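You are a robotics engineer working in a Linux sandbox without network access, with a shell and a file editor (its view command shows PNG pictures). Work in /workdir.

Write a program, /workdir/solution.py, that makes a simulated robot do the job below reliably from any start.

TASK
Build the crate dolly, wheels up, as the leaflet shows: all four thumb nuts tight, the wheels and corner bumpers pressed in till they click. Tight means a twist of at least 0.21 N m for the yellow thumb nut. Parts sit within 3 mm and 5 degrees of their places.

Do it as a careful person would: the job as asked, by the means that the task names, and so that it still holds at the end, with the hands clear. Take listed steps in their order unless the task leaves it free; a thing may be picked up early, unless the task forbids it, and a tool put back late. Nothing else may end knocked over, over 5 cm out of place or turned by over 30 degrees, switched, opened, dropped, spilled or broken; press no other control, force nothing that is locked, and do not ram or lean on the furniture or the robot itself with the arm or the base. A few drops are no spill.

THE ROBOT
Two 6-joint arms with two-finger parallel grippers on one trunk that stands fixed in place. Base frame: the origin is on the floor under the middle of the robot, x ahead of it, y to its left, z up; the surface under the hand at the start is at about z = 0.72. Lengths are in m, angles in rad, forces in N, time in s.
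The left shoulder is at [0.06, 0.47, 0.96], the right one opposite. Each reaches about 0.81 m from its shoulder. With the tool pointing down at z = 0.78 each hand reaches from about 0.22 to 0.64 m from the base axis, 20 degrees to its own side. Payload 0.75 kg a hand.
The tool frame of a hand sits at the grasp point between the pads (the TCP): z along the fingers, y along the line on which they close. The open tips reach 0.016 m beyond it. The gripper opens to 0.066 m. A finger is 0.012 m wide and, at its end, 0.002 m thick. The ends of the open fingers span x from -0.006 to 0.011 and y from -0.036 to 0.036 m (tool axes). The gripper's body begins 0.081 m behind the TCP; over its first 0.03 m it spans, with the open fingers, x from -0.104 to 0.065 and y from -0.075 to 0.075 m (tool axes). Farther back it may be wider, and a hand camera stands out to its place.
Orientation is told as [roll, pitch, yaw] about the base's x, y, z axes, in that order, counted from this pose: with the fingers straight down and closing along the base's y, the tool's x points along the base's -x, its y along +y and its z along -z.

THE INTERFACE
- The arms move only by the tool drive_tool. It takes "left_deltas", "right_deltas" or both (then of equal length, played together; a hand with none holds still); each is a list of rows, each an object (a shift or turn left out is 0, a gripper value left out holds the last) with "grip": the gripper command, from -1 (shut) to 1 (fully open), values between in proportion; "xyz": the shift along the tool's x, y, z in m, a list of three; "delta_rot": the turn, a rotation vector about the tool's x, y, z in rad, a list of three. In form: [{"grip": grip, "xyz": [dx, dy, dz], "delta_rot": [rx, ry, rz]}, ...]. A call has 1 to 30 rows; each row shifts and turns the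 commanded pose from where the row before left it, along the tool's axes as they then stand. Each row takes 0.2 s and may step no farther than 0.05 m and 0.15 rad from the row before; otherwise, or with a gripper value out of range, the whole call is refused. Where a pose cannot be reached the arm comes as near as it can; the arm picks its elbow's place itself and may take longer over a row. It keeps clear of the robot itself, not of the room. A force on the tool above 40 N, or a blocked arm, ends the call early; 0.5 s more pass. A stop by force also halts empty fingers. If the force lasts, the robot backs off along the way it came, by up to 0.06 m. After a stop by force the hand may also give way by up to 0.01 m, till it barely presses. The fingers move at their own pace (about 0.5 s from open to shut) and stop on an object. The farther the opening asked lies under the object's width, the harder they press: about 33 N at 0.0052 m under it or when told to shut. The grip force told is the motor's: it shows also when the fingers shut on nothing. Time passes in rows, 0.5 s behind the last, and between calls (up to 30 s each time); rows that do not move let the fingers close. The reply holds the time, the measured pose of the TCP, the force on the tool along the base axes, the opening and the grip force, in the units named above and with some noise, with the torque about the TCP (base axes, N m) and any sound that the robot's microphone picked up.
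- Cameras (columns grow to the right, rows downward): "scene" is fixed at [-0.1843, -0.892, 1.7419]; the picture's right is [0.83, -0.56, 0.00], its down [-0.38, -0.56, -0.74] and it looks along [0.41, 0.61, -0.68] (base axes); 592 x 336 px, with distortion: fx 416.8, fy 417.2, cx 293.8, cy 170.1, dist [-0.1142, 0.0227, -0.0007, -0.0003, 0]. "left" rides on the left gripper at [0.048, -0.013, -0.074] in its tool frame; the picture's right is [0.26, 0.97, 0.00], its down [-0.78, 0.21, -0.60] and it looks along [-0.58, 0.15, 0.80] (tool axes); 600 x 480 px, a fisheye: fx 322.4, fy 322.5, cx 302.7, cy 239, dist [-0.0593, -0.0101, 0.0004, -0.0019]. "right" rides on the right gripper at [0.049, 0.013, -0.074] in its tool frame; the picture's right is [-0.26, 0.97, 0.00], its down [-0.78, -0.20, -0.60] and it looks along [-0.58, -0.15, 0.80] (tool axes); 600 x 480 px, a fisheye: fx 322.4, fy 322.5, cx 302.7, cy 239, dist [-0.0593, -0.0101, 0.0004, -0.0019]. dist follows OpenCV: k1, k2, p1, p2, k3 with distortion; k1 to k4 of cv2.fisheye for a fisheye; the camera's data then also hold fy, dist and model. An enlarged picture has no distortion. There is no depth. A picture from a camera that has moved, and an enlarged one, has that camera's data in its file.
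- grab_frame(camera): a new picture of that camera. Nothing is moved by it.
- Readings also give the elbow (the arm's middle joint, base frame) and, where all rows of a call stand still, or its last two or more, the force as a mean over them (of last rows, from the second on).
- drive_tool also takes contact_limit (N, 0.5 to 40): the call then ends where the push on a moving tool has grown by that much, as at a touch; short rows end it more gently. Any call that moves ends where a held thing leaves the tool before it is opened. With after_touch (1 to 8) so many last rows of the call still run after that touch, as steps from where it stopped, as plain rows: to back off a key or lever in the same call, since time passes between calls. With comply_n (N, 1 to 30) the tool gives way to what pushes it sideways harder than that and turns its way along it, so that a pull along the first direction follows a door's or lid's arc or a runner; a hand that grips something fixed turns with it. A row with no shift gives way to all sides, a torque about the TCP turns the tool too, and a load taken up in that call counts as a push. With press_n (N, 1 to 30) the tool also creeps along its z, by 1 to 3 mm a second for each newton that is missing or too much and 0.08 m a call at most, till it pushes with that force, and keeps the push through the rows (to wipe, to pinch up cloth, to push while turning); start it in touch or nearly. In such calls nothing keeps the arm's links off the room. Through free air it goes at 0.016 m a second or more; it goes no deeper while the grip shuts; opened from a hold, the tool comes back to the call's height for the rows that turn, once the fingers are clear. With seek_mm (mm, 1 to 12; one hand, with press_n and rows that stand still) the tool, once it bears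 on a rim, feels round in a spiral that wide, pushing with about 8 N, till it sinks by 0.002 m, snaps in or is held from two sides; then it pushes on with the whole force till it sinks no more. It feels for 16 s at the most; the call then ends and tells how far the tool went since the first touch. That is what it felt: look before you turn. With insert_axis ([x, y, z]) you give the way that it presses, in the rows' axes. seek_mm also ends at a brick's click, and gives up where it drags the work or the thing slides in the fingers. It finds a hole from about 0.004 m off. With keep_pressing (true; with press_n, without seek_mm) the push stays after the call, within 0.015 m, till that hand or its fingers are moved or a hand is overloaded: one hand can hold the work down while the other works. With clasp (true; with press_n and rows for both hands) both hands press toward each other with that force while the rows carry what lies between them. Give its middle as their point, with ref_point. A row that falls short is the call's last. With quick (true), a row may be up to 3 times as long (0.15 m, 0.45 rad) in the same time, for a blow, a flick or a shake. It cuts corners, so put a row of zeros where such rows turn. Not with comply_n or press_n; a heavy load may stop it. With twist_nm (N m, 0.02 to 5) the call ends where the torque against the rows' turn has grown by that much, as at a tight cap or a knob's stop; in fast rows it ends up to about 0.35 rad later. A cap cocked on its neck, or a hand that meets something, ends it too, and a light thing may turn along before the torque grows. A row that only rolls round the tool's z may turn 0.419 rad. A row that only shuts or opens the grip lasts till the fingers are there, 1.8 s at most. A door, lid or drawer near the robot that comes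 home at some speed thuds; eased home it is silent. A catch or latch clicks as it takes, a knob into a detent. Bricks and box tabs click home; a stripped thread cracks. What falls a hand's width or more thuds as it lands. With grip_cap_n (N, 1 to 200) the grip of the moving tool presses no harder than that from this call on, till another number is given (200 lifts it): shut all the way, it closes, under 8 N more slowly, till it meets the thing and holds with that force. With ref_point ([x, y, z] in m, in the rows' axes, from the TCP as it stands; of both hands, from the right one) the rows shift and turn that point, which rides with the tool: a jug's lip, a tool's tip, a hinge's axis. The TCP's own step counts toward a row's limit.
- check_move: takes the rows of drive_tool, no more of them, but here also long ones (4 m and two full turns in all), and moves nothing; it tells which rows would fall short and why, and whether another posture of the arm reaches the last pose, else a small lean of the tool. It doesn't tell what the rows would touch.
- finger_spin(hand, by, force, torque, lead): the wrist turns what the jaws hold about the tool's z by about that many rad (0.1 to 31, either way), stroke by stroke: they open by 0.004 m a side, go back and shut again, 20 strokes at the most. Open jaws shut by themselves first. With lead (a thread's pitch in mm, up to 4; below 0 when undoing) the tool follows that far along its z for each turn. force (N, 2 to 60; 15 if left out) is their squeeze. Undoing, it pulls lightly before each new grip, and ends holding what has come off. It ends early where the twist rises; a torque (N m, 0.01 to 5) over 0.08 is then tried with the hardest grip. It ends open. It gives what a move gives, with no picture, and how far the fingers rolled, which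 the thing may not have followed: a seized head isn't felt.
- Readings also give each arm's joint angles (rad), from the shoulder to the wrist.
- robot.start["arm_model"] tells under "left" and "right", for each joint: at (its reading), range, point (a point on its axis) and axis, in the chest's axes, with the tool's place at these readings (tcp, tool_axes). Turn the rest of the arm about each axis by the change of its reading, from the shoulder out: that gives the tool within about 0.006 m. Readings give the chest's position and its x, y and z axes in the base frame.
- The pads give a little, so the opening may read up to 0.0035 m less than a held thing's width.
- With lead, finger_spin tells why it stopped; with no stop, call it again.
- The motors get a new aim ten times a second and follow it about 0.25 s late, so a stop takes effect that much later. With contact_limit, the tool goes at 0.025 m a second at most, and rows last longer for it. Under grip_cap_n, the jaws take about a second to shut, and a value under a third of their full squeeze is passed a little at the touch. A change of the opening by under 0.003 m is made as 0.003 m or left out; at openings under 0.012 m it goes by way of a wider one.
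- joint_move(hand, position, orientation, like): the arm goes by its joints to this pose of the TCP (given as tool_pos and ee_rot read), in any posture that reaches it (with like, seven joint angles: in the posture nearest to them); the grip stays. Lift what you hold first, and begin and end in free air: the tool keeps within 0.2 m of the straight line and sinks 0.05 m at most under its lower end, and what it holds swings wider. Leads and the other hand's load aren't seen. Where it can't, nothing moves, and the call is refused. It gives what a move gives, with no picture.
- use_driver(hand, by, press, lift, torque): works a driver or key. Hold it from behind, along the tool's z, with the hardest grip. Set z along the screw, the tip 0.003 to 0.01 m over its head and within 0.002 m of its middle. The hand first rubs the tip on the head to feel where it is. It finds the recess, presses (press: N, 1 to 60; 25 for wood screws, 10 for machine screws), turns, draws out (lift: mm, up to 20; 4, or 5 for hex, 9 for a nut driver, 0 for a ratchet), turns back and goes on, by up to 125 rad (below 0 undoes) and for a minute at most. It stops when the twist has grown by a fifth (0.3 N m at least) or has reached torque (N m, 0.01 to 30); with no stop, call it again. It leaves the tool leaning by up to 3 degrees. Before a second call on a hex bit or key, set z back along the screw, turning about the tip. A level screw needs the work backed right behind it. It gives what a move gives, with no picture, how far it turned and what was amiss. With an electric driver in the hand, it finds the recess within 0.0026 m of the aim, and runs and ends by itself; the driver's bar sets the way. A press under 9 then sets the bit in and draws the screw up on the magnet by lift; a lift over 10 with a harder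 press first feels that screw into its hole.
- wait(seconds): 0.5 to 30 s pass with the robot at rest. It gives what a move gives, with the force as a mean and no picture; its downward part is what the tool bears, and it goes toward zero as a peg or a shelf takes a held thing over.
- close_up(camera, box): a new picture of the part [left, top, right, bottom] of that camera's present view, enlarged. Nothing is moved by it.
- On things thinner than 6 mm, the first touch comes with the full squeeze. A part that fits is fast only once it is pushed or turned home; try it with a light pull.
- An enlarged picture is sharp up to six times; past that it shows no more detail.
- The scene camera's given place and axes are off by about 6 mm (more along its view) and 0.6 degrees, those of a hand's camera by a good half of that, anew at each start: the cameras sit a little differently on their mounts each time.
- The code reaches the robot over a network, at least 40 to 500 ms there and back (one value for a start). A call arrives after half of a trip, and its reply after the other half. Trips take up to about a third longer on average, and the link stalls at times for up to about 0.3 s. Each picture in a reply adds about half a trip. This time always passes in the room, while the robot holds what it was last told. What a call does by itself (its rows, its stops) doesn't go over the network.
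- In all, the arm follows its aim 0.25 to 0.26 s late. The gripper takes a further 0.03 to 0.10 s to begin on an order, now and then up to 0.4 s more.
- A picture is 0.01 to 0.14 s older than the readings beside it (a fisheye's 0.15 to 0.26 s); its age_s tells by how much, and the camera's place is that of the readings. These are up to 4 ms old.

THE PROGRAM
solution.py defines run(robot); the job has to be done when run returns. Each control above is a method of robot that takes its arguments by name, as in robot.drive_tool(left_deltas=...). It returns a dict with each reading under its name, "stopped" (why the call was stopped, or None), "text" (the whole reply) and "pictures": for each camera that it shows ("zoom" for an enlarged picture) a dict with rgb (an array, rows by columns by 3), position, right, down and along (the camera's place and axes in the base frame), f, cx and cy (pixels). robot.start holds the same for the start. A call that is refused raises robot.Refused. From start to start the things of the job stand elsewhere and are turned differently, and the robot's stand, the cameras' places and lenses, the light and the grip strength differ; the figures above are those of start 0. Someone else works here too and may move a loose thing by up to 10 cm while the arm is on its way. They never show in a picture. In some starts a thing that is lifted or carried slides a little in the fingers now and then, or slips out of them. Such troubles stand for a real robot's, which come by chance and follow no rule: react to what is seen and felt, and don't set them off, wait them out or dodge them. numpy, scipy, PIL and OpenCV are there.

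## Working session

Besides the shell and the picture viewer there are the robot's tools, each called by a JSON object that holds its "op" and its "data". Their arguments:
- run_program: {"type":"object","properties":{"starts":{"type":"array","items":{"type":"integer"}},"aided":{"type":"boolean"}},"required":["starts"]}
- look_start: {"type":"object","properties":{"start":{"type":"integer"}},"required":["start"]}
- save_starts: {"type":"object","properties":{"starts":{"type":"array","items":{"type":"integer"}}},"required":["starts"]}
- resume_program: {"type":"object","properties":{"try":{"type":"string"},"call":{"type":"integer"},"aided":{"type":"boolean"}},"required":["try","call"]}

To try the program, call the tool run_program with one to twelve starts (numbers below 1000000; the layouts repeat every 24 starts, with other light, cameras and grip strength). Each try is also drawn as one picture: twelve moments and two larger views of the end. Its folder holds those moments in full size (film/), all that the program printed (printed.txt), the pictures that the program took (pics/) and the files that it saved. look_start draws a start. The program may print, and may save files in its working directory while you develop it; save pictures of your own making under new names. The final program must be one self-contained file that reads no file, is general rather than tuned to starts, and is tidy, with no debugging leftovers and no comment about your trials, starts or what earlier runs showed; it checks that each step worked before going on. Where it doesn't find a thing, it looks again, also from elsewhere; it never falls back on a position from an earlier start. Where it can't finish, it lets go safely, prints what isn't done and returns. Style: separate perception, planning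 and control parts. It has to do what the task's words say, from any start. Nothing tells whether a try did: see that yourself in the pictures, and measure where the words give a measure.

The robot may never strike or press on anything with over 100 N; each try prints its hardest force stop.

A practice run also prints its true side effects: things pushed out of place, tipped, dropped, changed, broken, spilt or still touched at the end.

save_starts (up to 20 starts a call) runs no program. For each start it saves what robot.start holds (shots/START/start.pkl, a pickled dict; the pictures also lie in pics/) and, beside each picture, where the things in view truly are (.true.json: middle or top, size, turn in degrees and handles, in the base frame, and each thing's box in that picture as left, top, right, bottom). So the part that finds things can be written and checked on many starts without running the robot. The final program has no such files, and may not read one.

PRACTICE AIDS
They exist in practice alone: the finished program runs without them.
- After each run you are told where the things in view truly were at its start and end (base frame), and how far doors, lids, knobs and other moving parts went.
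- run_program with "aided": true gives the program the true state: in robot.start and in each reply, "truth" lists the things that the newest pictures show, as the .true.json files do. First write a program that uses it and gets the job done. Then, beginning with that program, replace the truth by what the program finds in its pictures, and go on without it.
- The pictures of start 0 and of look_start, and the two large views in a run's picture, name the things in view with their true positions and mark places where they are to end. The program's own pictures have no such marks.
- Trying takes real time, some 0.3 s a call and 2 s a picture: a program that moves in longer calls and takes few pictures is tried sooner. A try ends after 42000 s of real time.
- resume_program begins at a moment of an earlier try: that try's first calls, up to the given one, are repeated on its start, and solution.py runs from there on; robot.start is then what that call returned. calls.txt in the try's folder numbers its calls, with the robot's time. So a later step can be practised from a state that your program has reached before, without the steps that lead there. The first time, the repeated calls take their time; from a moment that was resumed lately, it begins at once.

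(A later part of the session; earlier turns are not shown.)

```bash
cd /workdir; cat src/p10_job.py; sed -n 440,600p src/p8_plan.py
```

```text
from p9_work import *
from devlog import checkpoint  #D
from contextlib import suppress
# ======================================================================
# The job
# ======================================================================

class Scout(Skill):
    """Looks over the table from above."""

    PLACES = [(0.02, 0.12), (None, 0.10), (None, 0.30), (None, 0.50),
              (0.04, 0.50), (0.02, 0.30), (0.17, 0.30), (0.18, 0.50)]
    STANCES = [(0.22, 0.0), (0.19, 0.9), (0.26, -0.9), (0.2, 2.2)]
    MOST_LOOKS = 40

    def points(self, side):
        """Points to look at on one side: over the mat, beside it, and along the table's front."""
        x, y = self.world.mat[:2, 3]
        sign = 1 if side == "left" else -1
        return [np.array([TABLE_LOW[0] + 0.1 if ahead is None else x + ahead, y + sign * aside, MAT_TOP])
                for ahead, aside in self.PLACES]

    def view(self, point, kinds=KINDS[1:], thorough=False, away=0.24, swing=0.0):
        """Scan the table round a point with a hand that can see there; gives the places worth a closer look."""
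        point = np.r_[point[:2], max(MAT_TOP, self.world.ground(point))]
        nearer = self.rig.hands["left" if point[1] > self.world.mat[1, 3] else "right"]
        for hand in (nearer, nearer.other):
            tool = viewpoint(hand, point, away, swing)
            if tool is not None:
                hand.grip(FULL_WIDTH)
                self.mover.overlook(hand, tool)
                return self.sight.scan(self.sight.look(hand), kinds, point if thorough else None)
        return []

    def survey(self):
        for side in ("right", "left"):
            for point in self.points(side):
                with suppress(Trouble):
                    self.view(point)

    def search(self, kind, attempt):
        """Look for a missing part, outwards from where one was seen last, and at each attempt from another side."""
        on_deck = [self.world.deck[:3, 3] + (0.06 * sx, 0.1 * sy, 0) for sx, sy in CORNERS]
        points = self.points("left") + self.points("right") + on_deck
        if kind in self.world.last_seen:
            points.insert(0, self.world.last_seen[kind])
        missing, seen = self.world.missing(kind), []
        while points and self.world.missing(kind) >= missing:
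            seen.append(points.pop(0))
            with suppress(Trouble):
                for hint in self.view(seen[-1], [kind], True, *self.STANCES[attempt % len(self.STANCES)]):
                    planned = np.array(seen + points)[:, :2]
                    if len(planned) < self.MOST_LOOKS and np.linalg.norm(planned - hint[:2], axis=1).min() > 0.04:
                        note("  hint", hint * 1000)  #D
                        points.append(hint)
            points.sort(key=lambda point: distance(point[:2], seen[0][:2]) + 0.7 * distance(point[:2], seen[-1][:2]))
        return self.world.missing(kind) < missing

    def find_deck(self):
        """Look for the deck from above: near where it was, and then wherever its colour shows."""
        views = [self.sight.grab("scene")]
        self.world.deck_found = True
        for side, hand in self.rig.hands.items():
            self.mover.travel(hand, viewpoint(hand, self.points(side)[0], 0.3))
            views.append(self.sight.take(hand))
            self.sight.anchor(views[-1], "mat")
            if self.sight.regain_deck(views[-1], self.world.deck):
                return
        deck = find_deck(views)
        resting = self.world.mat @ resting_deck((inverse(self.world.mat) @ deck)[:2, 3])
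        guess = twisted(resting, np.r_[0, 0, 0, 0, 0, turn_vector(deck @ inverse(resting))[2]])
        if not self.sight.regain_deck(views[-1], guess):
            raise Trouble("the deck does not show")


class Job:
    MOST_STEPS, MOST_TROUBLES, MOST_IMPASSES, PATIENCE = 200, 40, 7, 6

    def __init__(self, robot):
        self.rig = Rig(robot)
        self.world = World(self.rig.belief)
        self.sight = Sight(self.rig, self.world)
        self.mover = Mover(self.rig, self.world)
        self.planner = Planner(self.rig.hands, self.world)
        self.scout, self.carrying, self.righting, self.nudging, self.screwing, self.pressing, self.shifting = (
            skill(self.rig, self.world, self.sight, self.mover)
            for skill in (Scout, Carrying, Righting, Nudging, Screwing, Pressing, Shifting))
        self.searches, self.troubles, self.troubles_in_a_row, self.unloadings = Counter(), [], 0, 0

    def begin(self):
        self.sight.place_deck_and_mat(self.rig.robot.start["pictures"])
        for hand in self.rig.hands.values():
            hand.restart()
        self.scout.survey()

    def build(self):
        for _ in range(self.MOST_STEPS):
            if not self.world.stages() or len(self.troubles) >= self.MOST_TROUBLES:
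                return
            checkpoint(self)  #D
            step = None
            try:
                if self.tidy_up() or self.regain_bearings() or self.find_missing():
                    continue
                step, self.unloadings = self.planner.next_step(self.world.stages()), 0
                note("STEP", describe(step))  #D
                if step:
                    self.planner.nudges += isinstance(step, Nudge)
                    self.skill_for(step).run(step)
                    if getattr(step, "seat", None):
                        self.planner.impasses = self.troubles_in_a_row = 0
                elif self.planner.impasses < self.MOST_IMPASSES:
                    self.reconsider()
                else:
                    return
            except (Trouble, ValueError) as trouble:
                note("TROUBLE", trouble, "" if isinstance(trouble, Trouble) else __import__("traceback").format_exc())  #D
                self.troubles.append(str(trouble))
                self.troubles_in_a_row += 1
                if step:
                    self.planner.blame(step)

    def skill_for(self, step):
        if isinstance(step, Fasten):
            return self.screwing if step.seat.kind == "nut" else self.pressing
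        return {Carry: self.carrying, StandUp: self.righting, Nudge: self.nudging, Shift: self.shifting}[type(step)]

    def reconsider(self):
        """With no step in sight: look anew, in turn at the parts that are needed and at the whole table."""
        self.planner.relent()
        if self.planner.impasses % 2:
            for part in self.world.loose():
                part.score *= 0.8
            for part in self.world.loose(self.world.stages()[0][0].kind):
                self.scout.view(self.world.frame(part)[:3, 3], [part.kind], True, 0.2)
        else:
            for part in self.world.loose():
                self.world.forget(part)
            self.searches.clear()
            self.scout.survey()

    def tidy_up(self):
        """Deal with what a failed step has left: a lost load, a lost deck, a load that is still held."""
        for hand in self.rig.hands.values():
            if hand.load and not hand.holds_load():
                self.world.lose(hand.load)
                hand.load = None
                return True
        if not self.world.deck_found:
            self.scout.find_deck()
            return True
        for hand in self.rig.hands.values():
            if hand.load:
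                self.unload(hand)
                return True
        return False

    def unload(self, hand):
        """Put the load down at a free spot; failing that twice, just where it is."""
        self.unloadings += 1
        step = self.planner.spot_for_load(hand) if self.unloadings < 3 else None
        if step:
            self.carrying.put_down(hand, step.spot)
        else:
            self.carrying.abandon(hand)

    def regain_bearings(self):
        """After many troubles without progress, learn anew where the hands and the things are."""
        if self.troubles_in_a_row < self.PATIENCE:
            return False
        note("AFRESH")  #D
        self.troubles_in_a_row = 0
        self.sight.start_afresh()
        self.scout.survey()
        return True

    def find_missing(self):
        """Look for parts that are not accounted for; for those of later steps only once."""
        needed = self.world.stages()[0][0].kind
        for kind in KINDS:
            if self.world.missing(kind) > 0 and self.searches[kind] < (4 if kind == needed else 1):
                note("SEARCH", kind, self.searches[kind])  #D
                self.searches[kind] += 1
                if self.scout.search(kind, self.searches[kind] - 1):
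                    self.searches[kind] = 0
                return True
        return False

    def finish(self):
        """Let go of what is still held, and take the hands clear."""
        for hand in self.rig.hands.values():
            with suppress(Trouble):
                if hand.load:
                    self.carrying.abandon(hand)
                self.mover.park(hand)

    def report(self):
        undone = [str(seat) for seat in self.world.seats if not seat.done]
        print("Not done: " + ", ".join(undone) if undone else "The dolly is built.")
        for seat in self.world.seats:
            if seat.done and seat.kind == "nut":
                print(f"The {seat} was tightened with {max(seat.part.twists):.2f} N m.")
            if seat.silent_presses >= Pressing.MOST_PRESSES:
                print(f"The {seat} was pressed with full force, but not heard to click.")
        for trouble, count in Counter(self.troubles).items():
            print(f"Setback ({count} x): {trouble}.")


def describe(step):  #D
    if isinstance(step, Carry):  #D
        return "carry %s %s %s grip %d cost %.1f to %s" % (step.hand.side, step.part.kind, step.part.local[:3, 3] * 1000, GRIPS[step.part.kind].index(step.grip), step.cost, step.seat.name if step.seat else (step.spot.carrier, step.spot.local[:3, 3] * 1000))  #D
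    return "fasten %s %s %s cost %.1f" % (step.hand.side, step.seat.kind, step.seat.name, step.cost) if isinstance(step, Fasten) else str(step)  #D


def run(robot):
    cv2.setNumThreads(1)
    job = Job(robot)
    try:
        job.begin()
        job.build()
    finally:
        job.finish()
        job.report()
                picks = self.pick_costs(hand, part, relief)
                steps += [self.carry(hand, part, picks, costs + self.robbery(part, seat), seat)
                          for seat, costs in puts[hand].items()]
            onward = {hand: np.min([costs + self.robbery(part, seat) for seat, costs in puts[hand].items()], axis=0)
                      for hand in puts}
            options.append((part, relief, onward, cheapest(steps)))
        direct = cheapest(option[3] for option in options)
        if direct and direct.cost < 2 * self.EXTRA_CARRY:
            return direct
        return cheapest([direct] + [self.put_down(
            part, relief, lambda costs: self.EXTRA_CARRY + min((costs[h] + puts[h]).min() for h in puts),
            (self.station,) * 2) for part, relief, puts, _ in options if part.regrips < self.MOST_REGRIPS])

    def spin(self, hand, seat):
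        """Turning a nut, best with the other hand on a peg that is far enough from it."""
        costs = strain(hand.chain, self.world.deck @ seat.local @ SPINNING_POSES)
        apart = seat.local[1, 3] * hand.chain.shoulder[1] > 0
        pitch = peg_pitch([hand.other], [self.world.deck]) if apart and self.failures[seat, hand] < 2 else None
        return Fasten(costs.min() + (pitch is None) + self.failures[seat, hand], hand, seat, None, pitch)

    def press(self, hand, seat):
        """Pressing a part home, best so that the push does not load the weak joint of the forearm."""
        poses, fingers = PRESSING_POSES[seat.kind], finger_points(PRESS_OPENINGS[seat.kind])
        tools = self.world.deck @ pose(seat.local[:3, 3]) @ poses
        costs = pose_costs(hand, seat.kind, tools, fingers, Relief(self.world, [seat.part]))
        for k in np.flatnonzero(np.isfinite(costs)):
            costs[k] += (hand.chain.jacobian(hand.chain.solve(tools[k]))[2, 3] / 0.015) ** 2
        return Fasten(costs.min() + self.failures[seat, hand], hand, seat, poses[costs.argmin()], None)

    def fasten(self, seat):
        return cheapest((self.spin if seat.kind == "nut" else self.press)(hand, seat) for hand in self.hands.values())

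    def blocks(self, part, seat):
        """Whether a loose part lies on a seat or close to it."""
        points = carry(self.world.deck @ seat.local, PART_POINTS[seat.kind])
        return part.carrier == "deck" and self.world.body(part).distance(points).min() < 4 * MM

    def work(self, seats):
        """The best step on these seats with the deck where it is; what lies in their way goes first."""
        empty = [seat for seat in seats if not seat.part]
        for part in self.world.loose():
            if any(self.blocks(part, seat) for seat in seats) and part.regrips < self.MOST_REGRIPS:
                step = empty and part.kind == empty[0].kind and self.bring([part], empty)
                step = step or self.put_away(part, (self.station,) * 2)
                if step and step.cost < self.HOPELESS:
                    return step
        step = cheapest(self.fasten(seat) for seat in seats if seat.part)
        return step or (self.bring(self.world.loose(empty[0].kind), empty) if empty else None)

    def extent(self):
        """The corners of the deck with the loose parts that ride on it."""
        points = np.vstack([-DECK_HALF, DECK_HALF, *(carry(part.local, PART_POINTS[part.kind])[:, :2]
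                                                     for part in self.world.loose() if part.carrier == "deck")])
        return points.min(0), points.max(0)

    def in_the_way(self, station):
        """The parts that cover a near peg, that the deck would come too close to, or would take out of reach."""
        def hinders(part):
            if part.tumbled and self.world.body(part).distance(fingers).min() < 2 * MM:
                return True
            if part.carrier == "deck":
                return self.reaches(part, self.station) and not self.reaches(part, station)
            gaps = clearances(carry(part.local, PART_POINTS[part.kind]), self.station, station, extent)
            return gaps.min() < min(14 * MM, gaps[0] - 1 * MM)

        extent = self.extent()
        fingers = np.vstack([carry(self.world.deck @ peg_hold(hand, 0), PEG_FINGERS) for hand in self.hands.values()])
        return [part for part in self.world.loose() if hinders(part)]

    def shifting_pitch(self, station):
        return peg_pitch(self.hands.values(), (self.world.deck, self.world.mat @ resting_deck(station)))

    def worth(self, station, stages):
        """How much of the job can be done in its order at this station, less what it takes to get there."""
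        worth = -2.0 * len(self.in_the_way(station)) - 6 * np.abs(np.subtract(station, HOME)).sum()
        for seats in stages:
            costs = np.array([unease(self.hands, seat, self.world.mat, station) for seat in seats])
            worth += np.maximum(3 - costs, 0).sum()
            if costs.max() > self.EASY:
                break
        return worth

    def shift(self, station, parts):
        """The next step that takes the deck to this station, with these parts in its way; fallen ones go first."""
        self.target = station
        if not parts:
            return Shift(station, self.shifting_pitch(station))
        if all(part.regrips < self.MOST_REGRIPS for part in parts):
            steps = {part: self.put_away(part, (self.station, station)) for part in parts}
            return cheapest(step for part, step in steps.items() if part.tumbled) or cheapest(steps.values())

    def reaches(self, part, station):
        """Whether a hand can get at a part that rides on the deck, with the deck at this station."""
        frame = self.world.mat @ resting_deck(station) @ part.local
        tools = frame @ SYMMETRIES[part.kind][:, None] @ np.array([grip.tool for grip in GRIPS[part.kind]])
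        return any(np.isfinite(strain(hand.chain, tools)[np.abs(tools[..., 2, 1]) < 0.25]).any()
                   for hand in self.hands.values())

    def can_shift(self, station):
        return distance(station, self.station) > NEAR_STATION and self.shifting_pitch(station) is not None

    def move_deck(self, stages, helps):
        """The next step that takes the deck to the best of the stations that help; or None."""
        stations = [station for station in STATIONS
                    if self.failures[station,] < 2 and helps(station) and self.can_shift(station)]
        stuck = {part for part in self.world.loose() if part.regrips >= self.MOST_REGRIPS}
        for station in sorted(stations, key=lambda station: -self.worth(station, stages)):
            parts = self.in_the_way(station)
            step = stuck.isdisjoint(parts) and self.shift(station, parts)
            if step:
                return step
            stuck.update(parts if stuck.isdisjoint(parts) else ())
        self.target = None

    def is_stuck(self, part):
        relief = Relief(self.world, [part])
        return all(self.pick_costs(hand, part, relief).min() == np.inf for hand in self.hands.values())

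    def make_room(self, part):
        """A step that takes a close neighbour away from this part; or None."""
        points = carry(self.world.frame(part), PART_POINTS[part.kind])
        return cheapest(self.put_away(other, (self.station,) * 2) for other in self.world.loose()
                        if other is not part and self.world.body(other).distance(points).min() < 25 * MM)

    def improvise(self, stages):
        """Once for each impasse, and each time in another way: change something, so that a step may open up."""
        def serves(station):
            return any(unease(self.hands, seat, self.world.mat, station) < self.EASY for seat in stages[0])

        if not self.may_improvise:
            return None
        self.may_improvise = False
        needed, stuck = self.world.loose(stages[0][0].kind), list(filter(self.is_stuck, self.world.loose()))
        parts = [part for part in needed if part in stuck] or stuck or needed
        remedies = [lambda: cheapest(map(self.make_room, parts)), lambda: cheapest(map(self.shove, parts)),
                    lambda: self.move_deck(stages, serves)]
        return next(filter(None, (remedies[(self.impasses + 1 + k) % 3]() for k in range(3))), None)

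    def next_step(self, stages):
        """The next step towards the open seats, given stage by stage; or None if there is none."""
        def eases_work(station):
            return any(unease(self.hands, seat, self.world.mat, station) < min(self.EASY - 0.2, cost - 0.4)
                       for seat, cost in costs.items())

        def fetches_part(station):
            return any(self.reaches(part, station) and not self.reaches(part, self.station)
                       for part in self.world.loose(stages[0][0].kind) if part.carrier == "deck")

        step = self.target and self.can_shift(self.target) and self.shift(self.target, self.in_the_way(self.target))
        if step:
            return step
        self.target = None
        costs = {seat: unease(self.hands, seat, self.world.mat, self.station) for seat in stages[0]}
        return (self.work([seat for seat in stages[0] if costs[seat] < self.EASY])
                or self.move_deck(stages, eases_work)
                or self.work([seat for seat in stages[0] if costs[seat] < np.inf])
                or self.move_deck(stages, fetches_part)
                or self.improvise(stages))
```

```bash
cd /workdir; sed -n 215,537p src/p6_sight.py; cat tmp/off.py; ls runs/047_start186 | head -40
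```

```text
        if hand.load and hand.load.kind == "brace":  #D
            note("  along", name, "%.2f sd %.2f prior %.2f" % (np.linalg.solve(fit.information + np.eye(6), fit.evidence)[:3] @ along * 1000, fit.vagueness(along) * 1000, math.sqrt(self.belief.spread(hand.side, name, fit.pivot)[1, 1]) * 1000))  #D
        if hand.load and hand.load.kind == "brace" and fit.vagueness(along) > self.VAGUE:
            fit.disregard(along)
        used = self.belief.learn(hand.side, name, fit)  #D
        #R self.belief.learn(hand.side, name, fit)
        note("  anchor", name, fit.support, fit.count, fit.twist * 1000, "doubt %d" % used if used else "")  #D
        self.place(hand, view)
        return True

    def look(self, hand):
        view = self.take(hand)
        if len(self.mount_errors[hand.side]) < self.CALIBRATIONS and not hand.load:
            self.calibrate(view)
        view.shows_deck, view.shows_mat = self.anchor(view, "deck"), self.anchor(view, "mat")
        return view

    def look_at_deck(self, hand):
        """A look that must find the deck, even if it has been pushed a little."""
        view = self.look(hand)
        if not view.shows_deck:
            self.belief.loosen("deck", spreads(4, 1, 0.01, 0.03))
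            if not self.anchor(view, "deck", doubt=8):
                self.world.deck_found = False
                raise Trouble("the deck is not where it was")
        return view

    def regain_deck(self, view, guess):
        """Fit the deck from a rough guess; if it does not show plainly there, the belief stays as it was."""
        frame, covariance = self.world.deck, self.belief.covariance.copy()
        self.belief.place("deck", guess, spreads(14, 2.5, 0.02, 0.1))
        for _ in range(2):
            fit = self.fit_carrier(view, "deck", 0)
            self.belief.place("deck", fit.motion @ self.world.deck, spreads(5, 2, 0.015, 0.03))
        note("  regain", fit.support, fit.count, twist_between(frame, self.world.deck) * 1000)  #D
        if fit.support > self.PLAIN and fit.count > 300:
            return self.anchor(view, "deck")
        self.belief.frames["deck"], self.belief.covariance = frame, covariance
        return False

    def refit(self, view, part, spread, frame=None):
        """The part's pose near the given or the known one, and the share of its outline that bears it out."""
        frame = self.world.frame(part) if frame is None else frame
        fit = fit_bodies(view, [Body(part.shape, frame)], carry(frame, MIDDLES[part.kind]), spread,
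                         self.world.bodies(without=(part,)))
        note("  refit", part.kind, fit.support, fit.count, fit.twist * 1000)  #D
        show(view, part.kind, [Body(part.shape, fit.motion @ frame)], self.world.bodies(without=(part,)))  #D
        return fit.motion @ frame, fit.support * (fit.count > 15)

    def on_level_ground(self, kind, frame):
        points = carry(frame, PART_POINTS[kind])
        return np.ptp(self.world.ground(points)) < 1 * MM and not self.world.over_deck(points).any()

    def levelled(self, kind, frame):
        """The pose, put right if the part lies almost level on level ground."""
        for way in (EZ, -EZ, unit(frame[:3, 2] * (1, 1, 0)))[:3 if kind == "wheel" else 2]:
            if angle_between(frame[:3, 2], way) < 0.1:
                lean = turn_vector(turn_onto(frame[:3, 2], way))
                frame = twisted(frame, np.r_[0, 0, 0, lean], carry(frame, MIDDLES[kind]))
                gap = carry(frame, SHAPES[kind].edges[:, :3])[:, 2].min() - self.world.ground(frame[:3, 3])
                return shifted(frame, -gap * EZ) if abs(gap) < 5 * MM else frame
        return frame

    def right_way_up(self, view, kind, frame, support, others):
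        """The pose that was fitted, or that of the part turned over if the view shows it so."""
        if support < self.PLAIN or not is_overturned(view, kind, frame):
            return frame
        note("  OVERTURNED", kind, frame[:3, 3] * 1000, frame[2, 2])  #D
        frame = self.levelled(kind, frame @ pose((0, 0, FACES[kind][0][0]), DOWN))
        return self.rated(view, kind, frame, others, spreads(4, 2, 0.03, 0.03))[1]

    def refit_level(self, view, part, within):
        frame = self.world.frame(part)
        frame = self.levelled(part.kind, frame) if part.carrier == "mat" else frame
        return self.refit(view, part, spreads(within, 0.4 * within + 0.5, 0.01, 0.015 * within), frame)

    def refit_brace(self, view, part, within):
        """Its long edges fit even if it has slid along them or leans a little, so its holes are looked for too."""
        frame, support = self.refit_level(view, part, within)
        slide = slide_to_holes(view, frame)
        if abs(slide) < 5 * MM and not part.tumbled:
            return frame, support
        spread = np.kron(np.eye(2), frame[:3, :3]) * (2 * MM, 4 * MM, 2 * MM, 0.02, 0.08, 0.02)
        return self.refit(view, part, spread, frame @ pose(slide * EY))

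    def locate(self, view, part, within):
        """Refit a loose part that the hand is to take; False if it is not there.

        A brace has to show plainly, as the deck's ribs fit much of its outline too.
        """
        frame, least = self.world.frame(part), self.PLAIN if part.kind == "brace" else self.FAINT
        if part.kind == "brace":
            frame, support = self.refit_brace(view, part, within)
        elif self.on_level_ground(part.kind, frame):
            frame, support = self.refit_level(view, part, within)
        else:
            frame, support = self.refit(view, part, spreads(within, 0.5 * within + 0.5, 0.03 * within, 0.015 * within))
        if part.tumbled:
            frame = self.right_way_up(view, part.kind, frame, support, self.world.bodies(without=(part,)))
        if support > least:
            self.world.put(part, frame)
        return support > least

    def locate_load(self, view, within):
        """Refit the part in the hand, which can only have slid or swung between the pads; False if it does not show.

        A nut's size tells its distance too poorly to correct that by a little.
        """
        part, tool = view.hand.load, view.hand.tool
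        part.jaws = view.hand.width

        def fitted(within, swing=0.0, fixed_depth=False):
            frame = twisted(self.world.frame(part), np.r_[0, 0, 0, swing * tool[:3, 1]], carry(tool, PADS))
            middle, spread = carry(frame, MIDDLES[part.kind]), np.zeros((6, 6))
            ray = unit(middle - view.eye)
            spread[:3, :3] = tool[:3, :3] * np.array([within, 0.6, within]) * MM
            spread[3:, 3:] = tool[:3, :3] * np.array([0.015, 0.025 * within, 0.012])
            spread[:3, 3:] = np.cross(spread[3:, 3:].T, middle - tool[:3, 3]).T
            spread[:3] -= 0.87 * fixed_depth * np.outer(ray, ray @ spread[:3])
            frame, support = self.refit(view, part, spread, frame)
            return support - 0.08 * (swing != 0), frame

        support, frame = fitted(within, fixed_depth=part.kind == "nut" and within < 3)
        if support < self.PLAIN:
            swings = SWINGS.get(part.kind, 0.25 * np.arange(1, 6))
            support, frame = best_of([(support + 0.02, frame), fitted(3 * within),
                                      *(fitted(3, swing) for swing in (*swings, *-swings))])
        if support > self.FAINT:
            self.world.put(part, frame, view.hand.side)
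        return support > self.FAINT

    def share_seen(self, view, kind, frame, others):
        """How much of a part at this pose nothing hides."""
        return view.sees(carry(frame, SHAPES[kind].outline(carry(inverse(frame), view.eye))[0][::5]), others).mean()

    def from_above(self, view, kind, others=()):
        """A grid over the table, the cells that are seen, and how far each stands out in this kind's colour."""
        looks, cell = LOOKS[kind], 4 * MM
        middle = np.clip(view.eye[:2], TABLE_LOW, TABLE_HIGH)
        grid = table_grid(cell, np.maximum(TABLE_LOW - 0.04, middle - 0.36), np.minimum(TABLE_HIGH, middle + 0.36))
        grid[..., 2] = self.world.ground(grid) + looks.height
        seen = view.sees(grid.reshape(-1, 3), others).reshape(grid.shape[:2]).astype(np.float32)
        colour = view.sample(view.colour(looks.colour), view.project(grid))
        inner, outer = (cv2.GaussianBlur(colour * seen, (0, 0), size) / (cv2.GaussianBlur(seen, (0, 0), size) + 1e-3)
                        for size in (0.5 * looks.size / cell, 1.8 * looks.size / cell))
        return grid, seen, (inner - outer) * seen

    def patches(self, view, kind):
        """Places on the table that stand out in the colour of this kind of part."""
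        grid, _, contrast = self.from_above(view, kind)
        peaks = (contrast > LOOKS[kind].least) & (contrast >= cv2.dilate(contrast, np.ones((9, 9), np.uint8)))
        peaks &= self.in_scatter(grid)
        return grid[peaks][np.argsort(-contrast[peaks])]

    def in_scatter(self, points):
        """Whether a part may have got to these points; further out stand the table's other things."""
        x, y, _ = np.moveaxis(carry(inverse(self.world.mat), points), -1, 0)
        return (x < SCATTER[0]) & (np.abs(y) < SCATTER[1]) & (points[..., 0] > TABLE_LOW[0])

    def bars(self, view):
        """The poses of bars of a brace's size that are light, or that hide the blue of the deck."""
        grid, seen, contrast = self.from_above(view, "brace", self.world.bodies(5 * MM, without=("deck",)))
        hides_deck = (0.6 - view.sample(view.colour("blue"), view.project(grid))) * seen * self.world.over_deck(grid)
        for votes, count in ((np.clip(contrast, -0.5, 0.5), 3), (hides_deck, 1)):
            for _ in range(count):
                bars = sorted(rectangles(votes, grid, BRACE_HALF, 0.012, range(0, 180, 3)), key=lambda bar: -bar[0])
                yield from (shifted(frame, -4 * MM * EZ) for _, frame in bars[:2])
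                votes = votes * (np.abs(carry(inverse(bars[0][1]), grid)[..., 0]) > BRACE_HALF[0])

    def find_brace(self, view):
        """The score and the pose of the bar, or the row of holes, that is most like a brace."""
        def fitted(frame):
            spread = np.kron(np.eye(2), frame[:3, :3]) * (6 * MM, 20 * MM, 6 * MM, 0.05, 0.2, 0.03)
            return self.rated(view, "brace", frame, self.world.bodies(), spread)

        fits = [fitted(frame) for frame in self.bars(view)]
        slides = [(frame, slide_to_holes(view, frame)) for _, frame in fits]
        fits += [fitted(frame @ pose(slide * EY)) for frame, slide in slides if abs(slide) > 5 * MM]
        rows = hole_rows(view, self.world.bodies(1 * MM, without=("deck",)))
        fits += [fitted(frame @ roll) for frame in rows for roll in BRACE_ROLLS]
        return best_of((score * self.likelihood(view, frame), frame) for score, frame in fits)

    def likelihood(self, view, frame):
        """For a loose brace at this pose: its holes should show, and it should not reach into anything."""
        if any(part.seat and self.world.is_at(part, "brace", frame) for part in self.world.parts):
            return 0.0
        points = carry(frame, PART_POINTS["brace"])
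        depth = -min(self.world.body(name).distance(points).min() for name in ("mat", "deck"))
        return (0.3, 0.7, 1, 1, 1)[(dark_holes(view, frame) > 0.08).sum()] * (1 - 0.3 * ramp(depth, 1.5 * MM, 5 * MM))

    def rated(self, view, kind, frame, others, spread, search=True):
        """The score and the pose of the best fit near this pose."""
        fit = fit_bodies(view, [Body(SHAPES[kind], frame)], carry(frame, MIDDLES[kind]), spread, others, search)
        return fit.support * min(1, 1.3 * self.share_seen(view, kind, fit.motion @ frame, others)), fit.motion @ frame

    def best_pose(self, view, kind, ground, rests, others):
        """The best fit of a part that lies near this point in one of these ways."""
        shifts, guesses = LOOKS[kind].shifts, []
        for rest in rests:
            frame = shifted(rest, ground)
            outline = Outline(view, [Body(SHAPES[kind], frame)], spacing=5.0)
            if len(outline) > 10:
                outline.thin_out(70, np.random.default_rng(0))
                moves = view.project(outline.points[:, None] + shifts) - outline.pixels[:, None]
                scores = outline.scores(moves.astype(np.float32), 4)
                guesses.append((scores.max(), shifted(frame, shifts[scores.argmax()])))
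        frames = [frame for _, frame in sorted(guesses, key=lambda guess: -guess[0])[:3]]
        tight, wide = spreads(3.2, 1.5, 0.03, 0.1), spreads(3.2, 4, 0.12, 0.1)
        return best_of(self.rated(view, kind, frame, others, tight if self.on_level_ground(kind, frame) else wide,
                                  search=False) for frame in frames)

    def identify(self, view, kind, point, without, thorough):
        """The score and the pose of a part of this kind near the point: on the ground, or on top of something."""
        looks, world = LOOKS[kind], self.world
        others = [body for body in world.bodies(without=without) if distance(body.frame[:2, 3], point[:2]) < 0.3]
        at_edge = world.over_mat(point, 0.03) and not world.over_mat(point, -0.03)
        ways = [(looks.level, 0.0), (looks.leaning, 0.03), (looks.fallen, 0.07)][:3 if thorough else 1 + at_edge]
        best = (0.0, None)
        for lift in (0, 10, 26)[:3 if thorough and world.over_deck(point) else 1]:
            ground = point + (view.eye - point) * lift * MM / (view.eye - point)[2] - looks.height * EZ
            for rests, handicap in ways:
                if best[0] < looks.shown + 0.25 and (handicap == 0 or best[0] > 0.1):
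                    score, frame = self.best_pose(view, kind, ground, rests, others)
                    best = best_of([best, (score - handicap - 0.002 * lift, frame)])
        score, frame = best
        return score, self.right_way_up(view, kind, frame, score, others) if kind in world.dropped else frame

    def recheck(self, view, part):
        """Refit a loose part that should be in plain view, and forget it if it is not there."""
        frame = self.world.frame(part)
        if distance(frame[:3, 3], view.eye) > 0.8 * self.RANGE or not (view.shows_deck or view.shows_mat):
            return
        share = self.share_seen(view, part.kind, frame, self.world.bodies(without=(part,)))
        if share > 0.75:
            frame, support = self.refit(view, part, spreads(4, 1.5, 0.02, 0.04))
            if support < self.GONE:
                note("FORGET", part.kind, frame[:3, 3] * 1000)  #D
                self.world.forget(part)
            elif support * share > 0.85 * part.score:
                self.world.put(part, frame)
                part.score = max(part.score, support * share)

    def admit(self, kind, score, frame):
        """Add a part that was found, unless a surer one is in that place, or the hand has twice found none there."""
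        def clashes(other):
            return (world.is_at(other, kind, frame) or world.body(other).distance(carry(frame, CORES[kind])).min() < 0
                    or Body(part.shape, frame).distance(carry(world.frame(other), CORES[other.kind])).min() < 0)

        world = self.world
        part = next((old for old in world.absent if old not in world.parts and world.is_at(old, kind, frame)),
                    Part(kind, "mat", frame))
        if part.absences >= 2:
            return
        part.score = score
        world.put(part, frame)
        part.tumbled = kind in world.dropped
        seats = [seat for seat in world.seats
                 if part.carrier == "deck" and seat.kind == kind and not seat.part and seat.holds(part.local)]
        rivals = [other for other in (world.loose() if seats else world.parts) if not other.held and clashes(other)]
        if any(other.seat or other.score - LOOKS[other.kind].shown > score - LOOKS[kind].shown for other in rivals):
            return
        world.parts = [other for other in world.parts if other not in rivals] + [part]
        note("ADMIT", kind, score, frame[:3, 3] * 1000, "tilt %.0f" % (angle_between(frame[:3, 2], EZ) / DEG), [seat.name for seat in seats])  #D
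        for seat in seats:
            world.seat(part, seat, max(0, seat.misfit(part.local)[1]) * (kind == "nut"))

    def scan_seats(self, view, kind):
        """Admit the parts that sit unknown on their seats."""
        for seat in self.world.seats:
            frame = self.world.deck @ seat.local
            if seat.kind == kind and not seat.part and distance(frame[:3, 3], view.eye) < 0.8 * self.RANGE:
                score, frame = best_of(self.rated(view, kind, shifted(frame, rise * EZ), self.world.bodies(),
                                                  spreads(1, 2, 0.015, 0.015)) for rise in {0.0, UNFASTENED[kind]})
                if score > LOOKS[kind].shown:
                    self.admit(kind, score, frame)

    def sightings(self, view, kind, focus):
        """The places, the scores and the poses of what may be loose parts of this kind that are not surely known."""
        world = self.world
        if kind == "brace":
            score, frame = self.find_brace(view)
            yield frame[:3, 3], score, frame
            return
        for point in self.patches(view, kind):
            unsure = [part for part in world.loose() if part.score < LOOKS[part.kind].shown + 0.12]
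            known = [world.body(part, 5 * MM if focus is None or part.kind == kind else -1 * MM)
                     for part in world.parts if part not in unsure]
            if kind == "bumper":
                known.append(Body(SHAPES["fixtures"], world.mat, 8 * MM))
            if distance(point, view.eye) < self.RANGE and view.sees(point[None], known)[0]:
                thorough = focus is not None and (kind != "fork" or distance(point[:2], focus[:2]) < self.FOCUS)
                yield (point, *self.identify(view, kind, point, unsure, thorough))

    def is_on_table(self, kind, frame):
        lowest = carry(inverse(self.world.mat) @ frame, PART_POINTS[kind])[:, 2].min()
        return self.in_scatter(frame[:3, 3] - 0.01 * EX) and lowest > -MAT_THICKNESS - 7 * MM

    def scan(self, view, kinds=KINDS[1:], focus=None):
        """Bring the list of parts up to date with a view; gives the places that are worth a closer look.

        With a focus, the point that is looked at, the parts may lie in any way and on their seats.
        """
        doubtful = []
        for part in self.world.loose():
            self.recheck(view, part)
        for kind in filter(self.world.wants, kinds):
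            if focus is not None:
                self.scan_seats(view, kind)
            for point, score, frame in self.sightings(view, kind, focus):
                if score > LOOKS[kind].shown and self.world.wants(kind) and self.is_on_table(kind, frame):
                    self.admit(kind, score, frame)
                elif score >= HINTED.get(kind, -1):
                    doubtful.append(point)
        return doubtful

    def place_deck_and_mat(self, pictures):
        """A first guess from the start's pictures; the braces are first looked for on the mat's blocks."""
        views = [self.take(hand, pictures[side]) for side, hand in self.rig.hands.items()]
        deck = find_deck([*views, self.grab("scene", pictures["scene"])])
        self.belief.place("deck", deck, spreads(15, 0.3, 0.001, 0.04))
        self.belief.place("mat", deck @ inverse(DECK_HOME), spreads(3, 0.3, 0.0005, 0.005))
        self.belief.tie("mat", "deck", (1, 1, 0, 0, 0, 1))
        self.world.parts += [Part("brace", "mat", frame.copy(), 0.6) for frame in BRACE_HOMES]
import sys,glob,pickle,json,time
sys.path.insert(0,'/workdir/src'); sys.path.insert(0,'/workdir/tmp')
from p10_job import *
import devlog
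from xlog import load
from dev import overlay
from mont import montage
from t_zoom import pics
from t_h23 import clean
cv2.setNumThreads(1)
class Fake:
    def grab_frame(s,camera): return {'pictures':{camera:s.pic}}
def pic(f):
    p=json.load(open(f[:-4]+'.json')); p['rgb']=cv2.imread(f)[:,:,::-1].copy(); return p
def talk(on=True): devlog.S.f=sys.stdout if on else None
def upgrade(job):
    for p in job.world.parts: p.__dict__.setdefault('tumbled',False); p.__dict__.setdefault('jaws',.066); p.__dict__.setdefault('absences',0)
    job.world.__dict__.setdefault('dropped',set()); job.world.__dict__.setdefault('absent',[]); job.rig.__dict__.setdefault('clicked',False)
    job.planner.__dict__.setdefault('impasses',round(job.planner.__dict__.pop('slack',0)*1000)); job.planner.__dict__.setdefault('may_improvise',False)
    for h in job.rig.hands.values():
        if not hasattr(h,"drift"): h.drift=np.zeros(3); h.trim=np.zeros((2,6))
    job.sight.__dict__.setdefault("gains",{c:np.ones(3) for c in ("left","right","scene")})
    return job
def views(run,first,last,look=True):
    d='/workdir/runs/'+run; P=pics(run) if glob.glob(d+'/pics/*') else {}
    cks=[int(f[-8:-4]) for f in glob.glob(d+'/s[0-9]*.pkl')]
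    k=max(c for c in cks if c<first); job=upgrade(pickle.load(open(d+'/s%04d.pkl'%k,'rb'))); job.rig.robot=r=Fake()
    for n,name,kw,rep,t in load(d):
        if k<n<=last:
            if name=='grab_frame':
                if kw['camera']=='scene': continue
                r.pic=pic(P[n]) if P else dict(rep['pictures'][kw['camera']],rgb=clean(d,n))
                if r.pic['rgb'] is None: continue
                v=job.sight.look(job.rig.hands[kw['camera']])
                if n>=first: yield n,job,v
            elif 'left_width' in rep: job.rig.read(rep)
def at(run,call):
    return list(views(run,call,call))[-1][1:]
def over(view,kind,frame): return overlay(view,[Body(SHAPES[kind],frame)],())
def tilt(f): return angle_between(f[:3,2],EZ)/DEG
calls.txt
film
film.png
log.pkl
o0013_nut2.jpg
o0013_wheel1.jpg
o0015_bumper7.jpg
o0015_nut5.jpg
o0015_nut6.jpg
o0015_wheel3.jpg
o0015_wheel4.jpg
o0017_bumper0.jpg
o0017_bumper9.jpg
o0017_wheel8.jpg
o0019_bumper1.jpg
o0021_nut3.jpg
o0021_wheel2.jpg
o0024_fork4.jpg
o0026_fork5.jpg
o0042_bumper7.jpg
o0042_wheel6.jpg
o0045_fork8.jpg
o0047_fork9.jpg
o0056_wheel0.jpg
o0059_fork1.jpg
o0061_fork2.jpg
o0072_wheel3.jpg
o0074_wheel4.jpg
o0076_bumper8.jpg
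o0076_nut7.jpg
o0076_wheel5.jpg
o0076_wheel6.jpg
o0078_bumper0.jpg
o0078_wheel9.jpg
o0080_bumper3.jpg
o0080_wheel1.jpg
o0080_wheel2.jpg
o0135_fork4.jpg
o0143_fork5.jpg
o0213_wheel6.jpg
```

```bash
cd /workdir; grep -il "Nudge" runs/*/x.txt; grep -h -A8 "STEP Nudge" runs/0[0-3]*/x.txt | cut -c1-150 | grep -i "nudge\|ADMIT fork" | head -30; grep -v "anchor\|refit\| go " runs/047_start186/x.txt | cut -c1-170 | sed -n 1,70p; sed -n 1,110p src/p6_sight.py
```

```text
runs/024_start90/x.txt
runs/026_start108/x.txt
runs/033_start125/x.txt
runs/042_start171/x.txt
281 STEP Nudge(cost=np.float64(7.0), hand=<p10_job.Hand object at 0x7f3102f0b250>, part=<p10_job.Part object at 0x7f3102acbf70>, start=array([[-0. ,  
284 STEP Nudge(cost=np.float64(7.0), hand=<p10_job.Hand object at 0x7f3102f0b250>, part=<p10_job.Part object at 0x7f3102acbf70>, start=array([[-0. ,  
286 STEP Nudge(cost=np.float64(7.0), hand=<p10_job.Hand object at 0x7f3102f0b250>, part=<p10_job.Part object at 0x7f3102acbf70>, start=array([[-0. ,  
288 STEP Nudge(cost=np.float64(7.0), hand=<p10_job.Hand object at 0x7f3102f0b250>, part=<p10_job.Part object at 0x7f3102acbf70>, start=array([[-0. ,  
290 STEP Nudge(cost=np.float64(7.0), hand=<p10_job.Hand object at 0x7f3102f0b250>, part=<p10_job.Part object at 0x7f3102acbf70>, start=array([[-0. ,  
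292 STEP Nudge(cost=np.float64(7.0), hand=<p10_job.Hand object at 0x7f3102f0b250>, part=<p10_job.Part object at 0x7f3102acbf70>, start=array([[-0. ,  
383 STEP Nudge(cost=np.float64(6.201004593743096), hand=<p10_job.Hand object at 0x7f5a4df97a10>, part=<p10_job.Part object at 0x7f5a49e4fc20>, start=a
403 STEP Nudge(cost=np.float64(6.954615489148583), hand=<p10_job.Hand object at 0x7f5a4df97a10>, part=<p10_job.Part object at 0x7f5a49e4fac0>, start=a
305 STEP Nudge(cost=np.float64(7.0), hand=<p10_job.Hand object at 0x7f68d954afd0>, part=<p10_job.Part object at 0x7f68d71736a0>, start=array([[-0.1,  
316 STEP Nudge(cost=np.float64(7.0), hand=<p10_job.Hand object at 0x7f68d954afd0>, part=<p10_job.Part object at 0x7f68d71733e0>, start=array([[ 0.5,  
0 deck seen [-86.  65.  16.] [  0.   0. -12.]
5 calibrate right 0.91 [ 6.2 -1.6 -3.   2.3  1.3  0. ]
5 ADMIT wheel 0.65 [ 563.2 -258.   750.5] tilt 89 []
5 ADMIT wheel 0.64 [ 654.1 -259.   750.3] tilt 90 []
7 calibrate right 0.86 [ 6.1 -1.4 -2.9  4.5  1.3  0.8]
9 calibrate right 0.85 [ 6.2 -1.3 -2.9  4.   0.6  1.8]
9 ADMIT nut 0.68 [ 473.6 -240.1  725.3] tilt 1 []
11 ADMIT nut 0.54 [ 506.5 -385.3  719.5] tilt 1 []
13 ADMIT bumper 0.73 [ 678.4 -372.8  719.7] tilt 1 []
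13 ADMIT bumper 0.74 [ 596.  -358.7  722. ] tilt 14 []
19 CHECKPOINT t=591 cpu=9
19 SEARCH fork 0
21 ADMIT fork 0.52 [ 469.7 -313.2  770.1] tilt 146 []
21   hint [ 417.  -542.   731.7]
21 CHECKPOINT t=595 cpu=11
21 STEP standup right cost 12.6 pitch 135 tilt 83 to [  60. -220.    0.]
28   at grip [ 0.5  0.2  0.2  0.5 -4.8  1.5]
29   gripped 32.00 32.60
35   touch [-13.6  -8.6   3.2] 32.80
36   swung [1.  1.2 6.5] 29.20 [-4.7 -2.5 -6.5 -7.7 12.8 -1. ]
39 CHECKPOINT t=626 cpu=12
39 SEARCH fork 0
42 ADMIT fork 0.47 [ 580.7 -150.2  726.5] tilt 0 []
42 CHECKPOINT t=632 cpu=15
42 LAY 6.02
50   at grip [-1.   0.1 -0.1 -0.6  2.7 -0.1]
51   gripped 0.00 25.80
53 LAY TROUBLE the fingers did not close on the fork
53 SEARCH fork 0
56 ADMIT fork 0.46 [ 581.1 -136.3  727.6] tilt 0 []
56 CHECKPOINT t=663 cpu=22
56 LAY 6.38
66   at grip [ 1.3  0.5  1.6 -0.1 -6.   3.6]
67   gripped 0.00 24.50
69 LAY TROUBLE the fingers did not close on the fork
69 SEARCH fork 0
78   hint [ 630.4 -141.8  737.6]
86   hint [293.   54.7 731.7]
86   hint [293.  -85.3 731.6]
88   hint [265.  -15.  731.7]
88   hint [ 261.  -127.   731.6]
90   hint [245.  -62.1 731.7]
98   hint [273.  117.  731.8]
102 calibrate left 0.84 [ 0.8  1.   2.   3.5  1.5 -6.3]
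102   hint [257.  181.7 731.8]
104 calibrate left 0.82 [ 0.7  1.1  2.   2.8  2.  -5.1]
104   hint [289.  264.2 731.9]
104   hint [285.  220.2 731.8]
106 calibrate left 0.90 [ 0.7  1.1  2.1  2.8  2.6 -5.1]
116   hint [261.  295.1 731.9]
122   hint [241.  360.7 732. ]
124   hint [281.  358.  731.9]
124   hint [285.  406.  731.9]
132 ADMIT fork 0.39 [307.  548.9 736.6] tilt 90 []
132 CHECKPOINT t=834 cpu=83
132 STEP standup left cost 19.1 pitch 85 tilt 45 to [-100.  385.    0.]
135 TROUBLE the fork is no longer there 
135 CHECKPOINT t=840 cpu=84
135 SEARCH fork 0
138   hint [273.  524.8 731.9]
140 ADMIT fork 0.38 [306.9 552.3 735.3] tilt 87 []
140 CHECKPOINT t=847 cpu=87
140 STEP standup left cost 19.7 pitch 85 tilt 45 to [-100.  385.    0.]
143 TROUBLE the fork is no longer there 
143 CHECKPOINT t=852 cpu=88
143 SEARCH fork 0
146   hint [269.  527.6 731.9]
150   hint [241.  472.9 731.8]
154   hint [285.  369.7 731.7]
156   hint [253.  409.9 731.8]
from p0_base import *
from p1b_kit import *
from p3_view import *
from p4b_world import *
from p5_hand import *
from itertools import combinations, permutations, product
# ======================================================================
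# Perception: finding the deck and the parts
# ======================================================================

TABLE_LOW, TABLE_HIGH = np.array([0.225, -0.74]), np.array([0.80, 0.68])
SCATTER = MAT_HALF + (0.075, 0.23)


def table_grid(cell, low=TABLE_LOW, high=TABLE_HIGH):
    xs, ys = np.meshgrid(np.arange(low[0], high[0], cell), np.arange(low[1], high[1], cell), indexing="ij")
    return np.stack([xs, ys, np.full_like(xs, MAT_TOP)], -1)


def rectangles(votes, grid, half, rim, yaws):
    """For each yaw: the best match and its pose, for a rectangle with votes for it inside and against it on its rim."""
    cell, reach = grid[1, 0, 0] - grid[0, 0, 0], math.hypot(*half) + 2 * rim
    around = table_grid(cell, (-reach, -reach), (reach + cell / 2,) * 2)
    for yaw in yaws:
        beyond = (np.abs(around @ about_z(yaw * DEG))[..., :2] - half).max(-1)
        pattern = np.where(beyond < 0, 1, np.where(beyond < rim, -1, 0)).astype(np.float32)
        match = cv2.filter2D(np.float32(votes), -1, pattern / np.abs(pattern).sum(), borderType=cv2.BORDER_CONSTANT)
        yield match.max(), pose(grid.reshape(-1, 3)[match.argmax()], about_z(yaw * DEG))


def best_of(scored):
    return max(scored, key=lambda item: item[0], default=(0.0, None))


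def find_deck(views):
    """The pose of the blue rectangle of the deck's size."""
    grid = table_grid(5 * MM, TABLE_LOW - 0.08) + DECK_THICKNESS * EZ
    votes, voters = np.zeros(grid.shape[:2]), np.zeros(grid.shape[:2])
    for view in views:
        pixels = view.project(grid)
        blue = view.sample(view.colour("blue"), pixels)
        seen = view.sees(grid.reshape(-1, 3)).reshape(blue.shape)
        seen &= (blue > 0.5) | (view.sample(view.tone, pixels).mean(2) > 4.2)
        votes += seen * (2 * blue - 1)
        voters += seen
    return best_of(rectangles(votes / np.maximum(voters, 1), grid, DECK_HALF, 0.035, range(-45, 46, 3)))[1]


def resting(kind, tilts, turns, period=2 * math.pi, axis=EY):
    """Poses of a part that lies on the plane z = 0 with its middle over the origin."""
    points = SHAPES[kind].edges[:, :3]
    middle = (points.min(0) + points.max(0)) / 2
    poses = []
    for tilt in tilts:
        for yaw in np.arange(turns) * period / turns:
            axes = about_z(yaw) @ turn(axis * tilt * DEG)
            poses.append(pose(np.r_[-(axes @ middle)[:2], -(points @ axes[2]).min()], axes))
    return poses


class Looks:
    """How to find one kind of part: its colour, the size and height of that patch, and the ways it may lie."""

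    def __init__(self, colour, size, height, least, shown, reach=0.0, level=(), leaning=(), fallen=()):
        self.colour, self.size, self.height, self.least, self.shown = colour, size, height, least, shown
        self.level, self.leaning, self.fallen = level, leaning, fallen
        self.shifts = table_grid(3.6 * MM, (-reach, -reach), (reach + MM,) * 2).reshape(-1, 3) * (1, 1, 0)


LOOKS = {
    "brace": Looks("light", 0.02, 0.010, 0.9, 0.45),
    "fork": Looks("brass", 0.018, 0.012, 0.25, 0.38, 0.036, resting("fork", [0], 36),
                  fallen=resting("fork", [25, -25, 65, -65, 90, -90], 24)
                  + resting("fork", [-32, -15, 15, 147], 24, axis=EX)),
    "nut": Looks("yellow", 0.013, 0.014, 0.3, 0.45, 0.011, resting("nut", [0], 1), resting("nut", [36], 12),
                 resting("nut", [90], 10)),
    "wheel": Looks("red", 0.015, 0.027, 0.1, 0.45, 0.018,
                   resting("wheel", [0], 1) + resting("wheel", [90], 12, math.pi), resting("wheel", [30], 10)),
    "bumper": Looks("dark", 0.016, 0.013, 0.7, 0.6, 0.011, resting("bumper", [0], 1), resting("bumper", [15], 8),
                    resting("bumper", [90], 10)),
}
FACES = {"nut": ((NUT_HEIGHT, 6 * MM), np.arange(6.2, 11.5, 0.4) * MM),
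         "bumper": ((BUMPER_HEIGHT, 0.0), np.arange(4, 10, 0.4) * MM)}
HINTED = {"brace": 0.2, "bumper": 0.42}
BRACE_ROLLS = [twisted(np.eye(4), (0, 0, 0, 0, roll, 0), BRACE_THICKNESS * EZ) for roll in (-0.4, 0, 0.4)]
SWINGS = {"brace": 0.08 * np.arange(1, 5), "fork": 0.2 * np.arange(1, 5)}


def is_overturned(view, kind, frame):
    """Whether a level nut or bumper shows its other face than this pose has it; only the underside bears a ring."""
    if kind not in FACES or abs(frame[2, 2]) < 0.9 or distance(frame[:3, 3], view.eye) > 0.24:
        return False
    (top, underside), radii = FACES[kind]
    upright = frame[2, 2] > 0
    points = carry(frame, [circle(radius, top if upright else underside, 32) for radius in radii])
    tone = view.sample(view.tone, view.project(points)).mean(2)
    tone = (tone + np.roll(tone, 1, axis=1) + np.roll(tone, -1, axis=1)) / 3
    steps = np.abs(tone[4:] - tone[:-4]).max(0)[view.sees(points[-1])]
    return len(steps) > 12 and (np.median(steps) > 0.08) == upright


def dark_holes(view, frame, slides=np.zeros(1)):
    """For a brace that is slid so far along its length: how much darker than their rims its four holes are."""
    middles = (slides[:, None] + BRACE_HOLES).reshape(-1, 1, 1) * EY + BRACE_THICKNESS * EZ
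    inner, outer = (view.sample(view.tone, view.project(carry(frame, middles + circle(radius, 0, 8)))).mean(2)
                    for radius in (2 * MM, 7.5 * MM))
    return (np.clip(outer.min(1) - inner.mean(1), 0, 0.6) * view.sees(carry(frame, middles[:, 0]))).reshape(-1, 4)


def slide_to_holes(view, frame):
```

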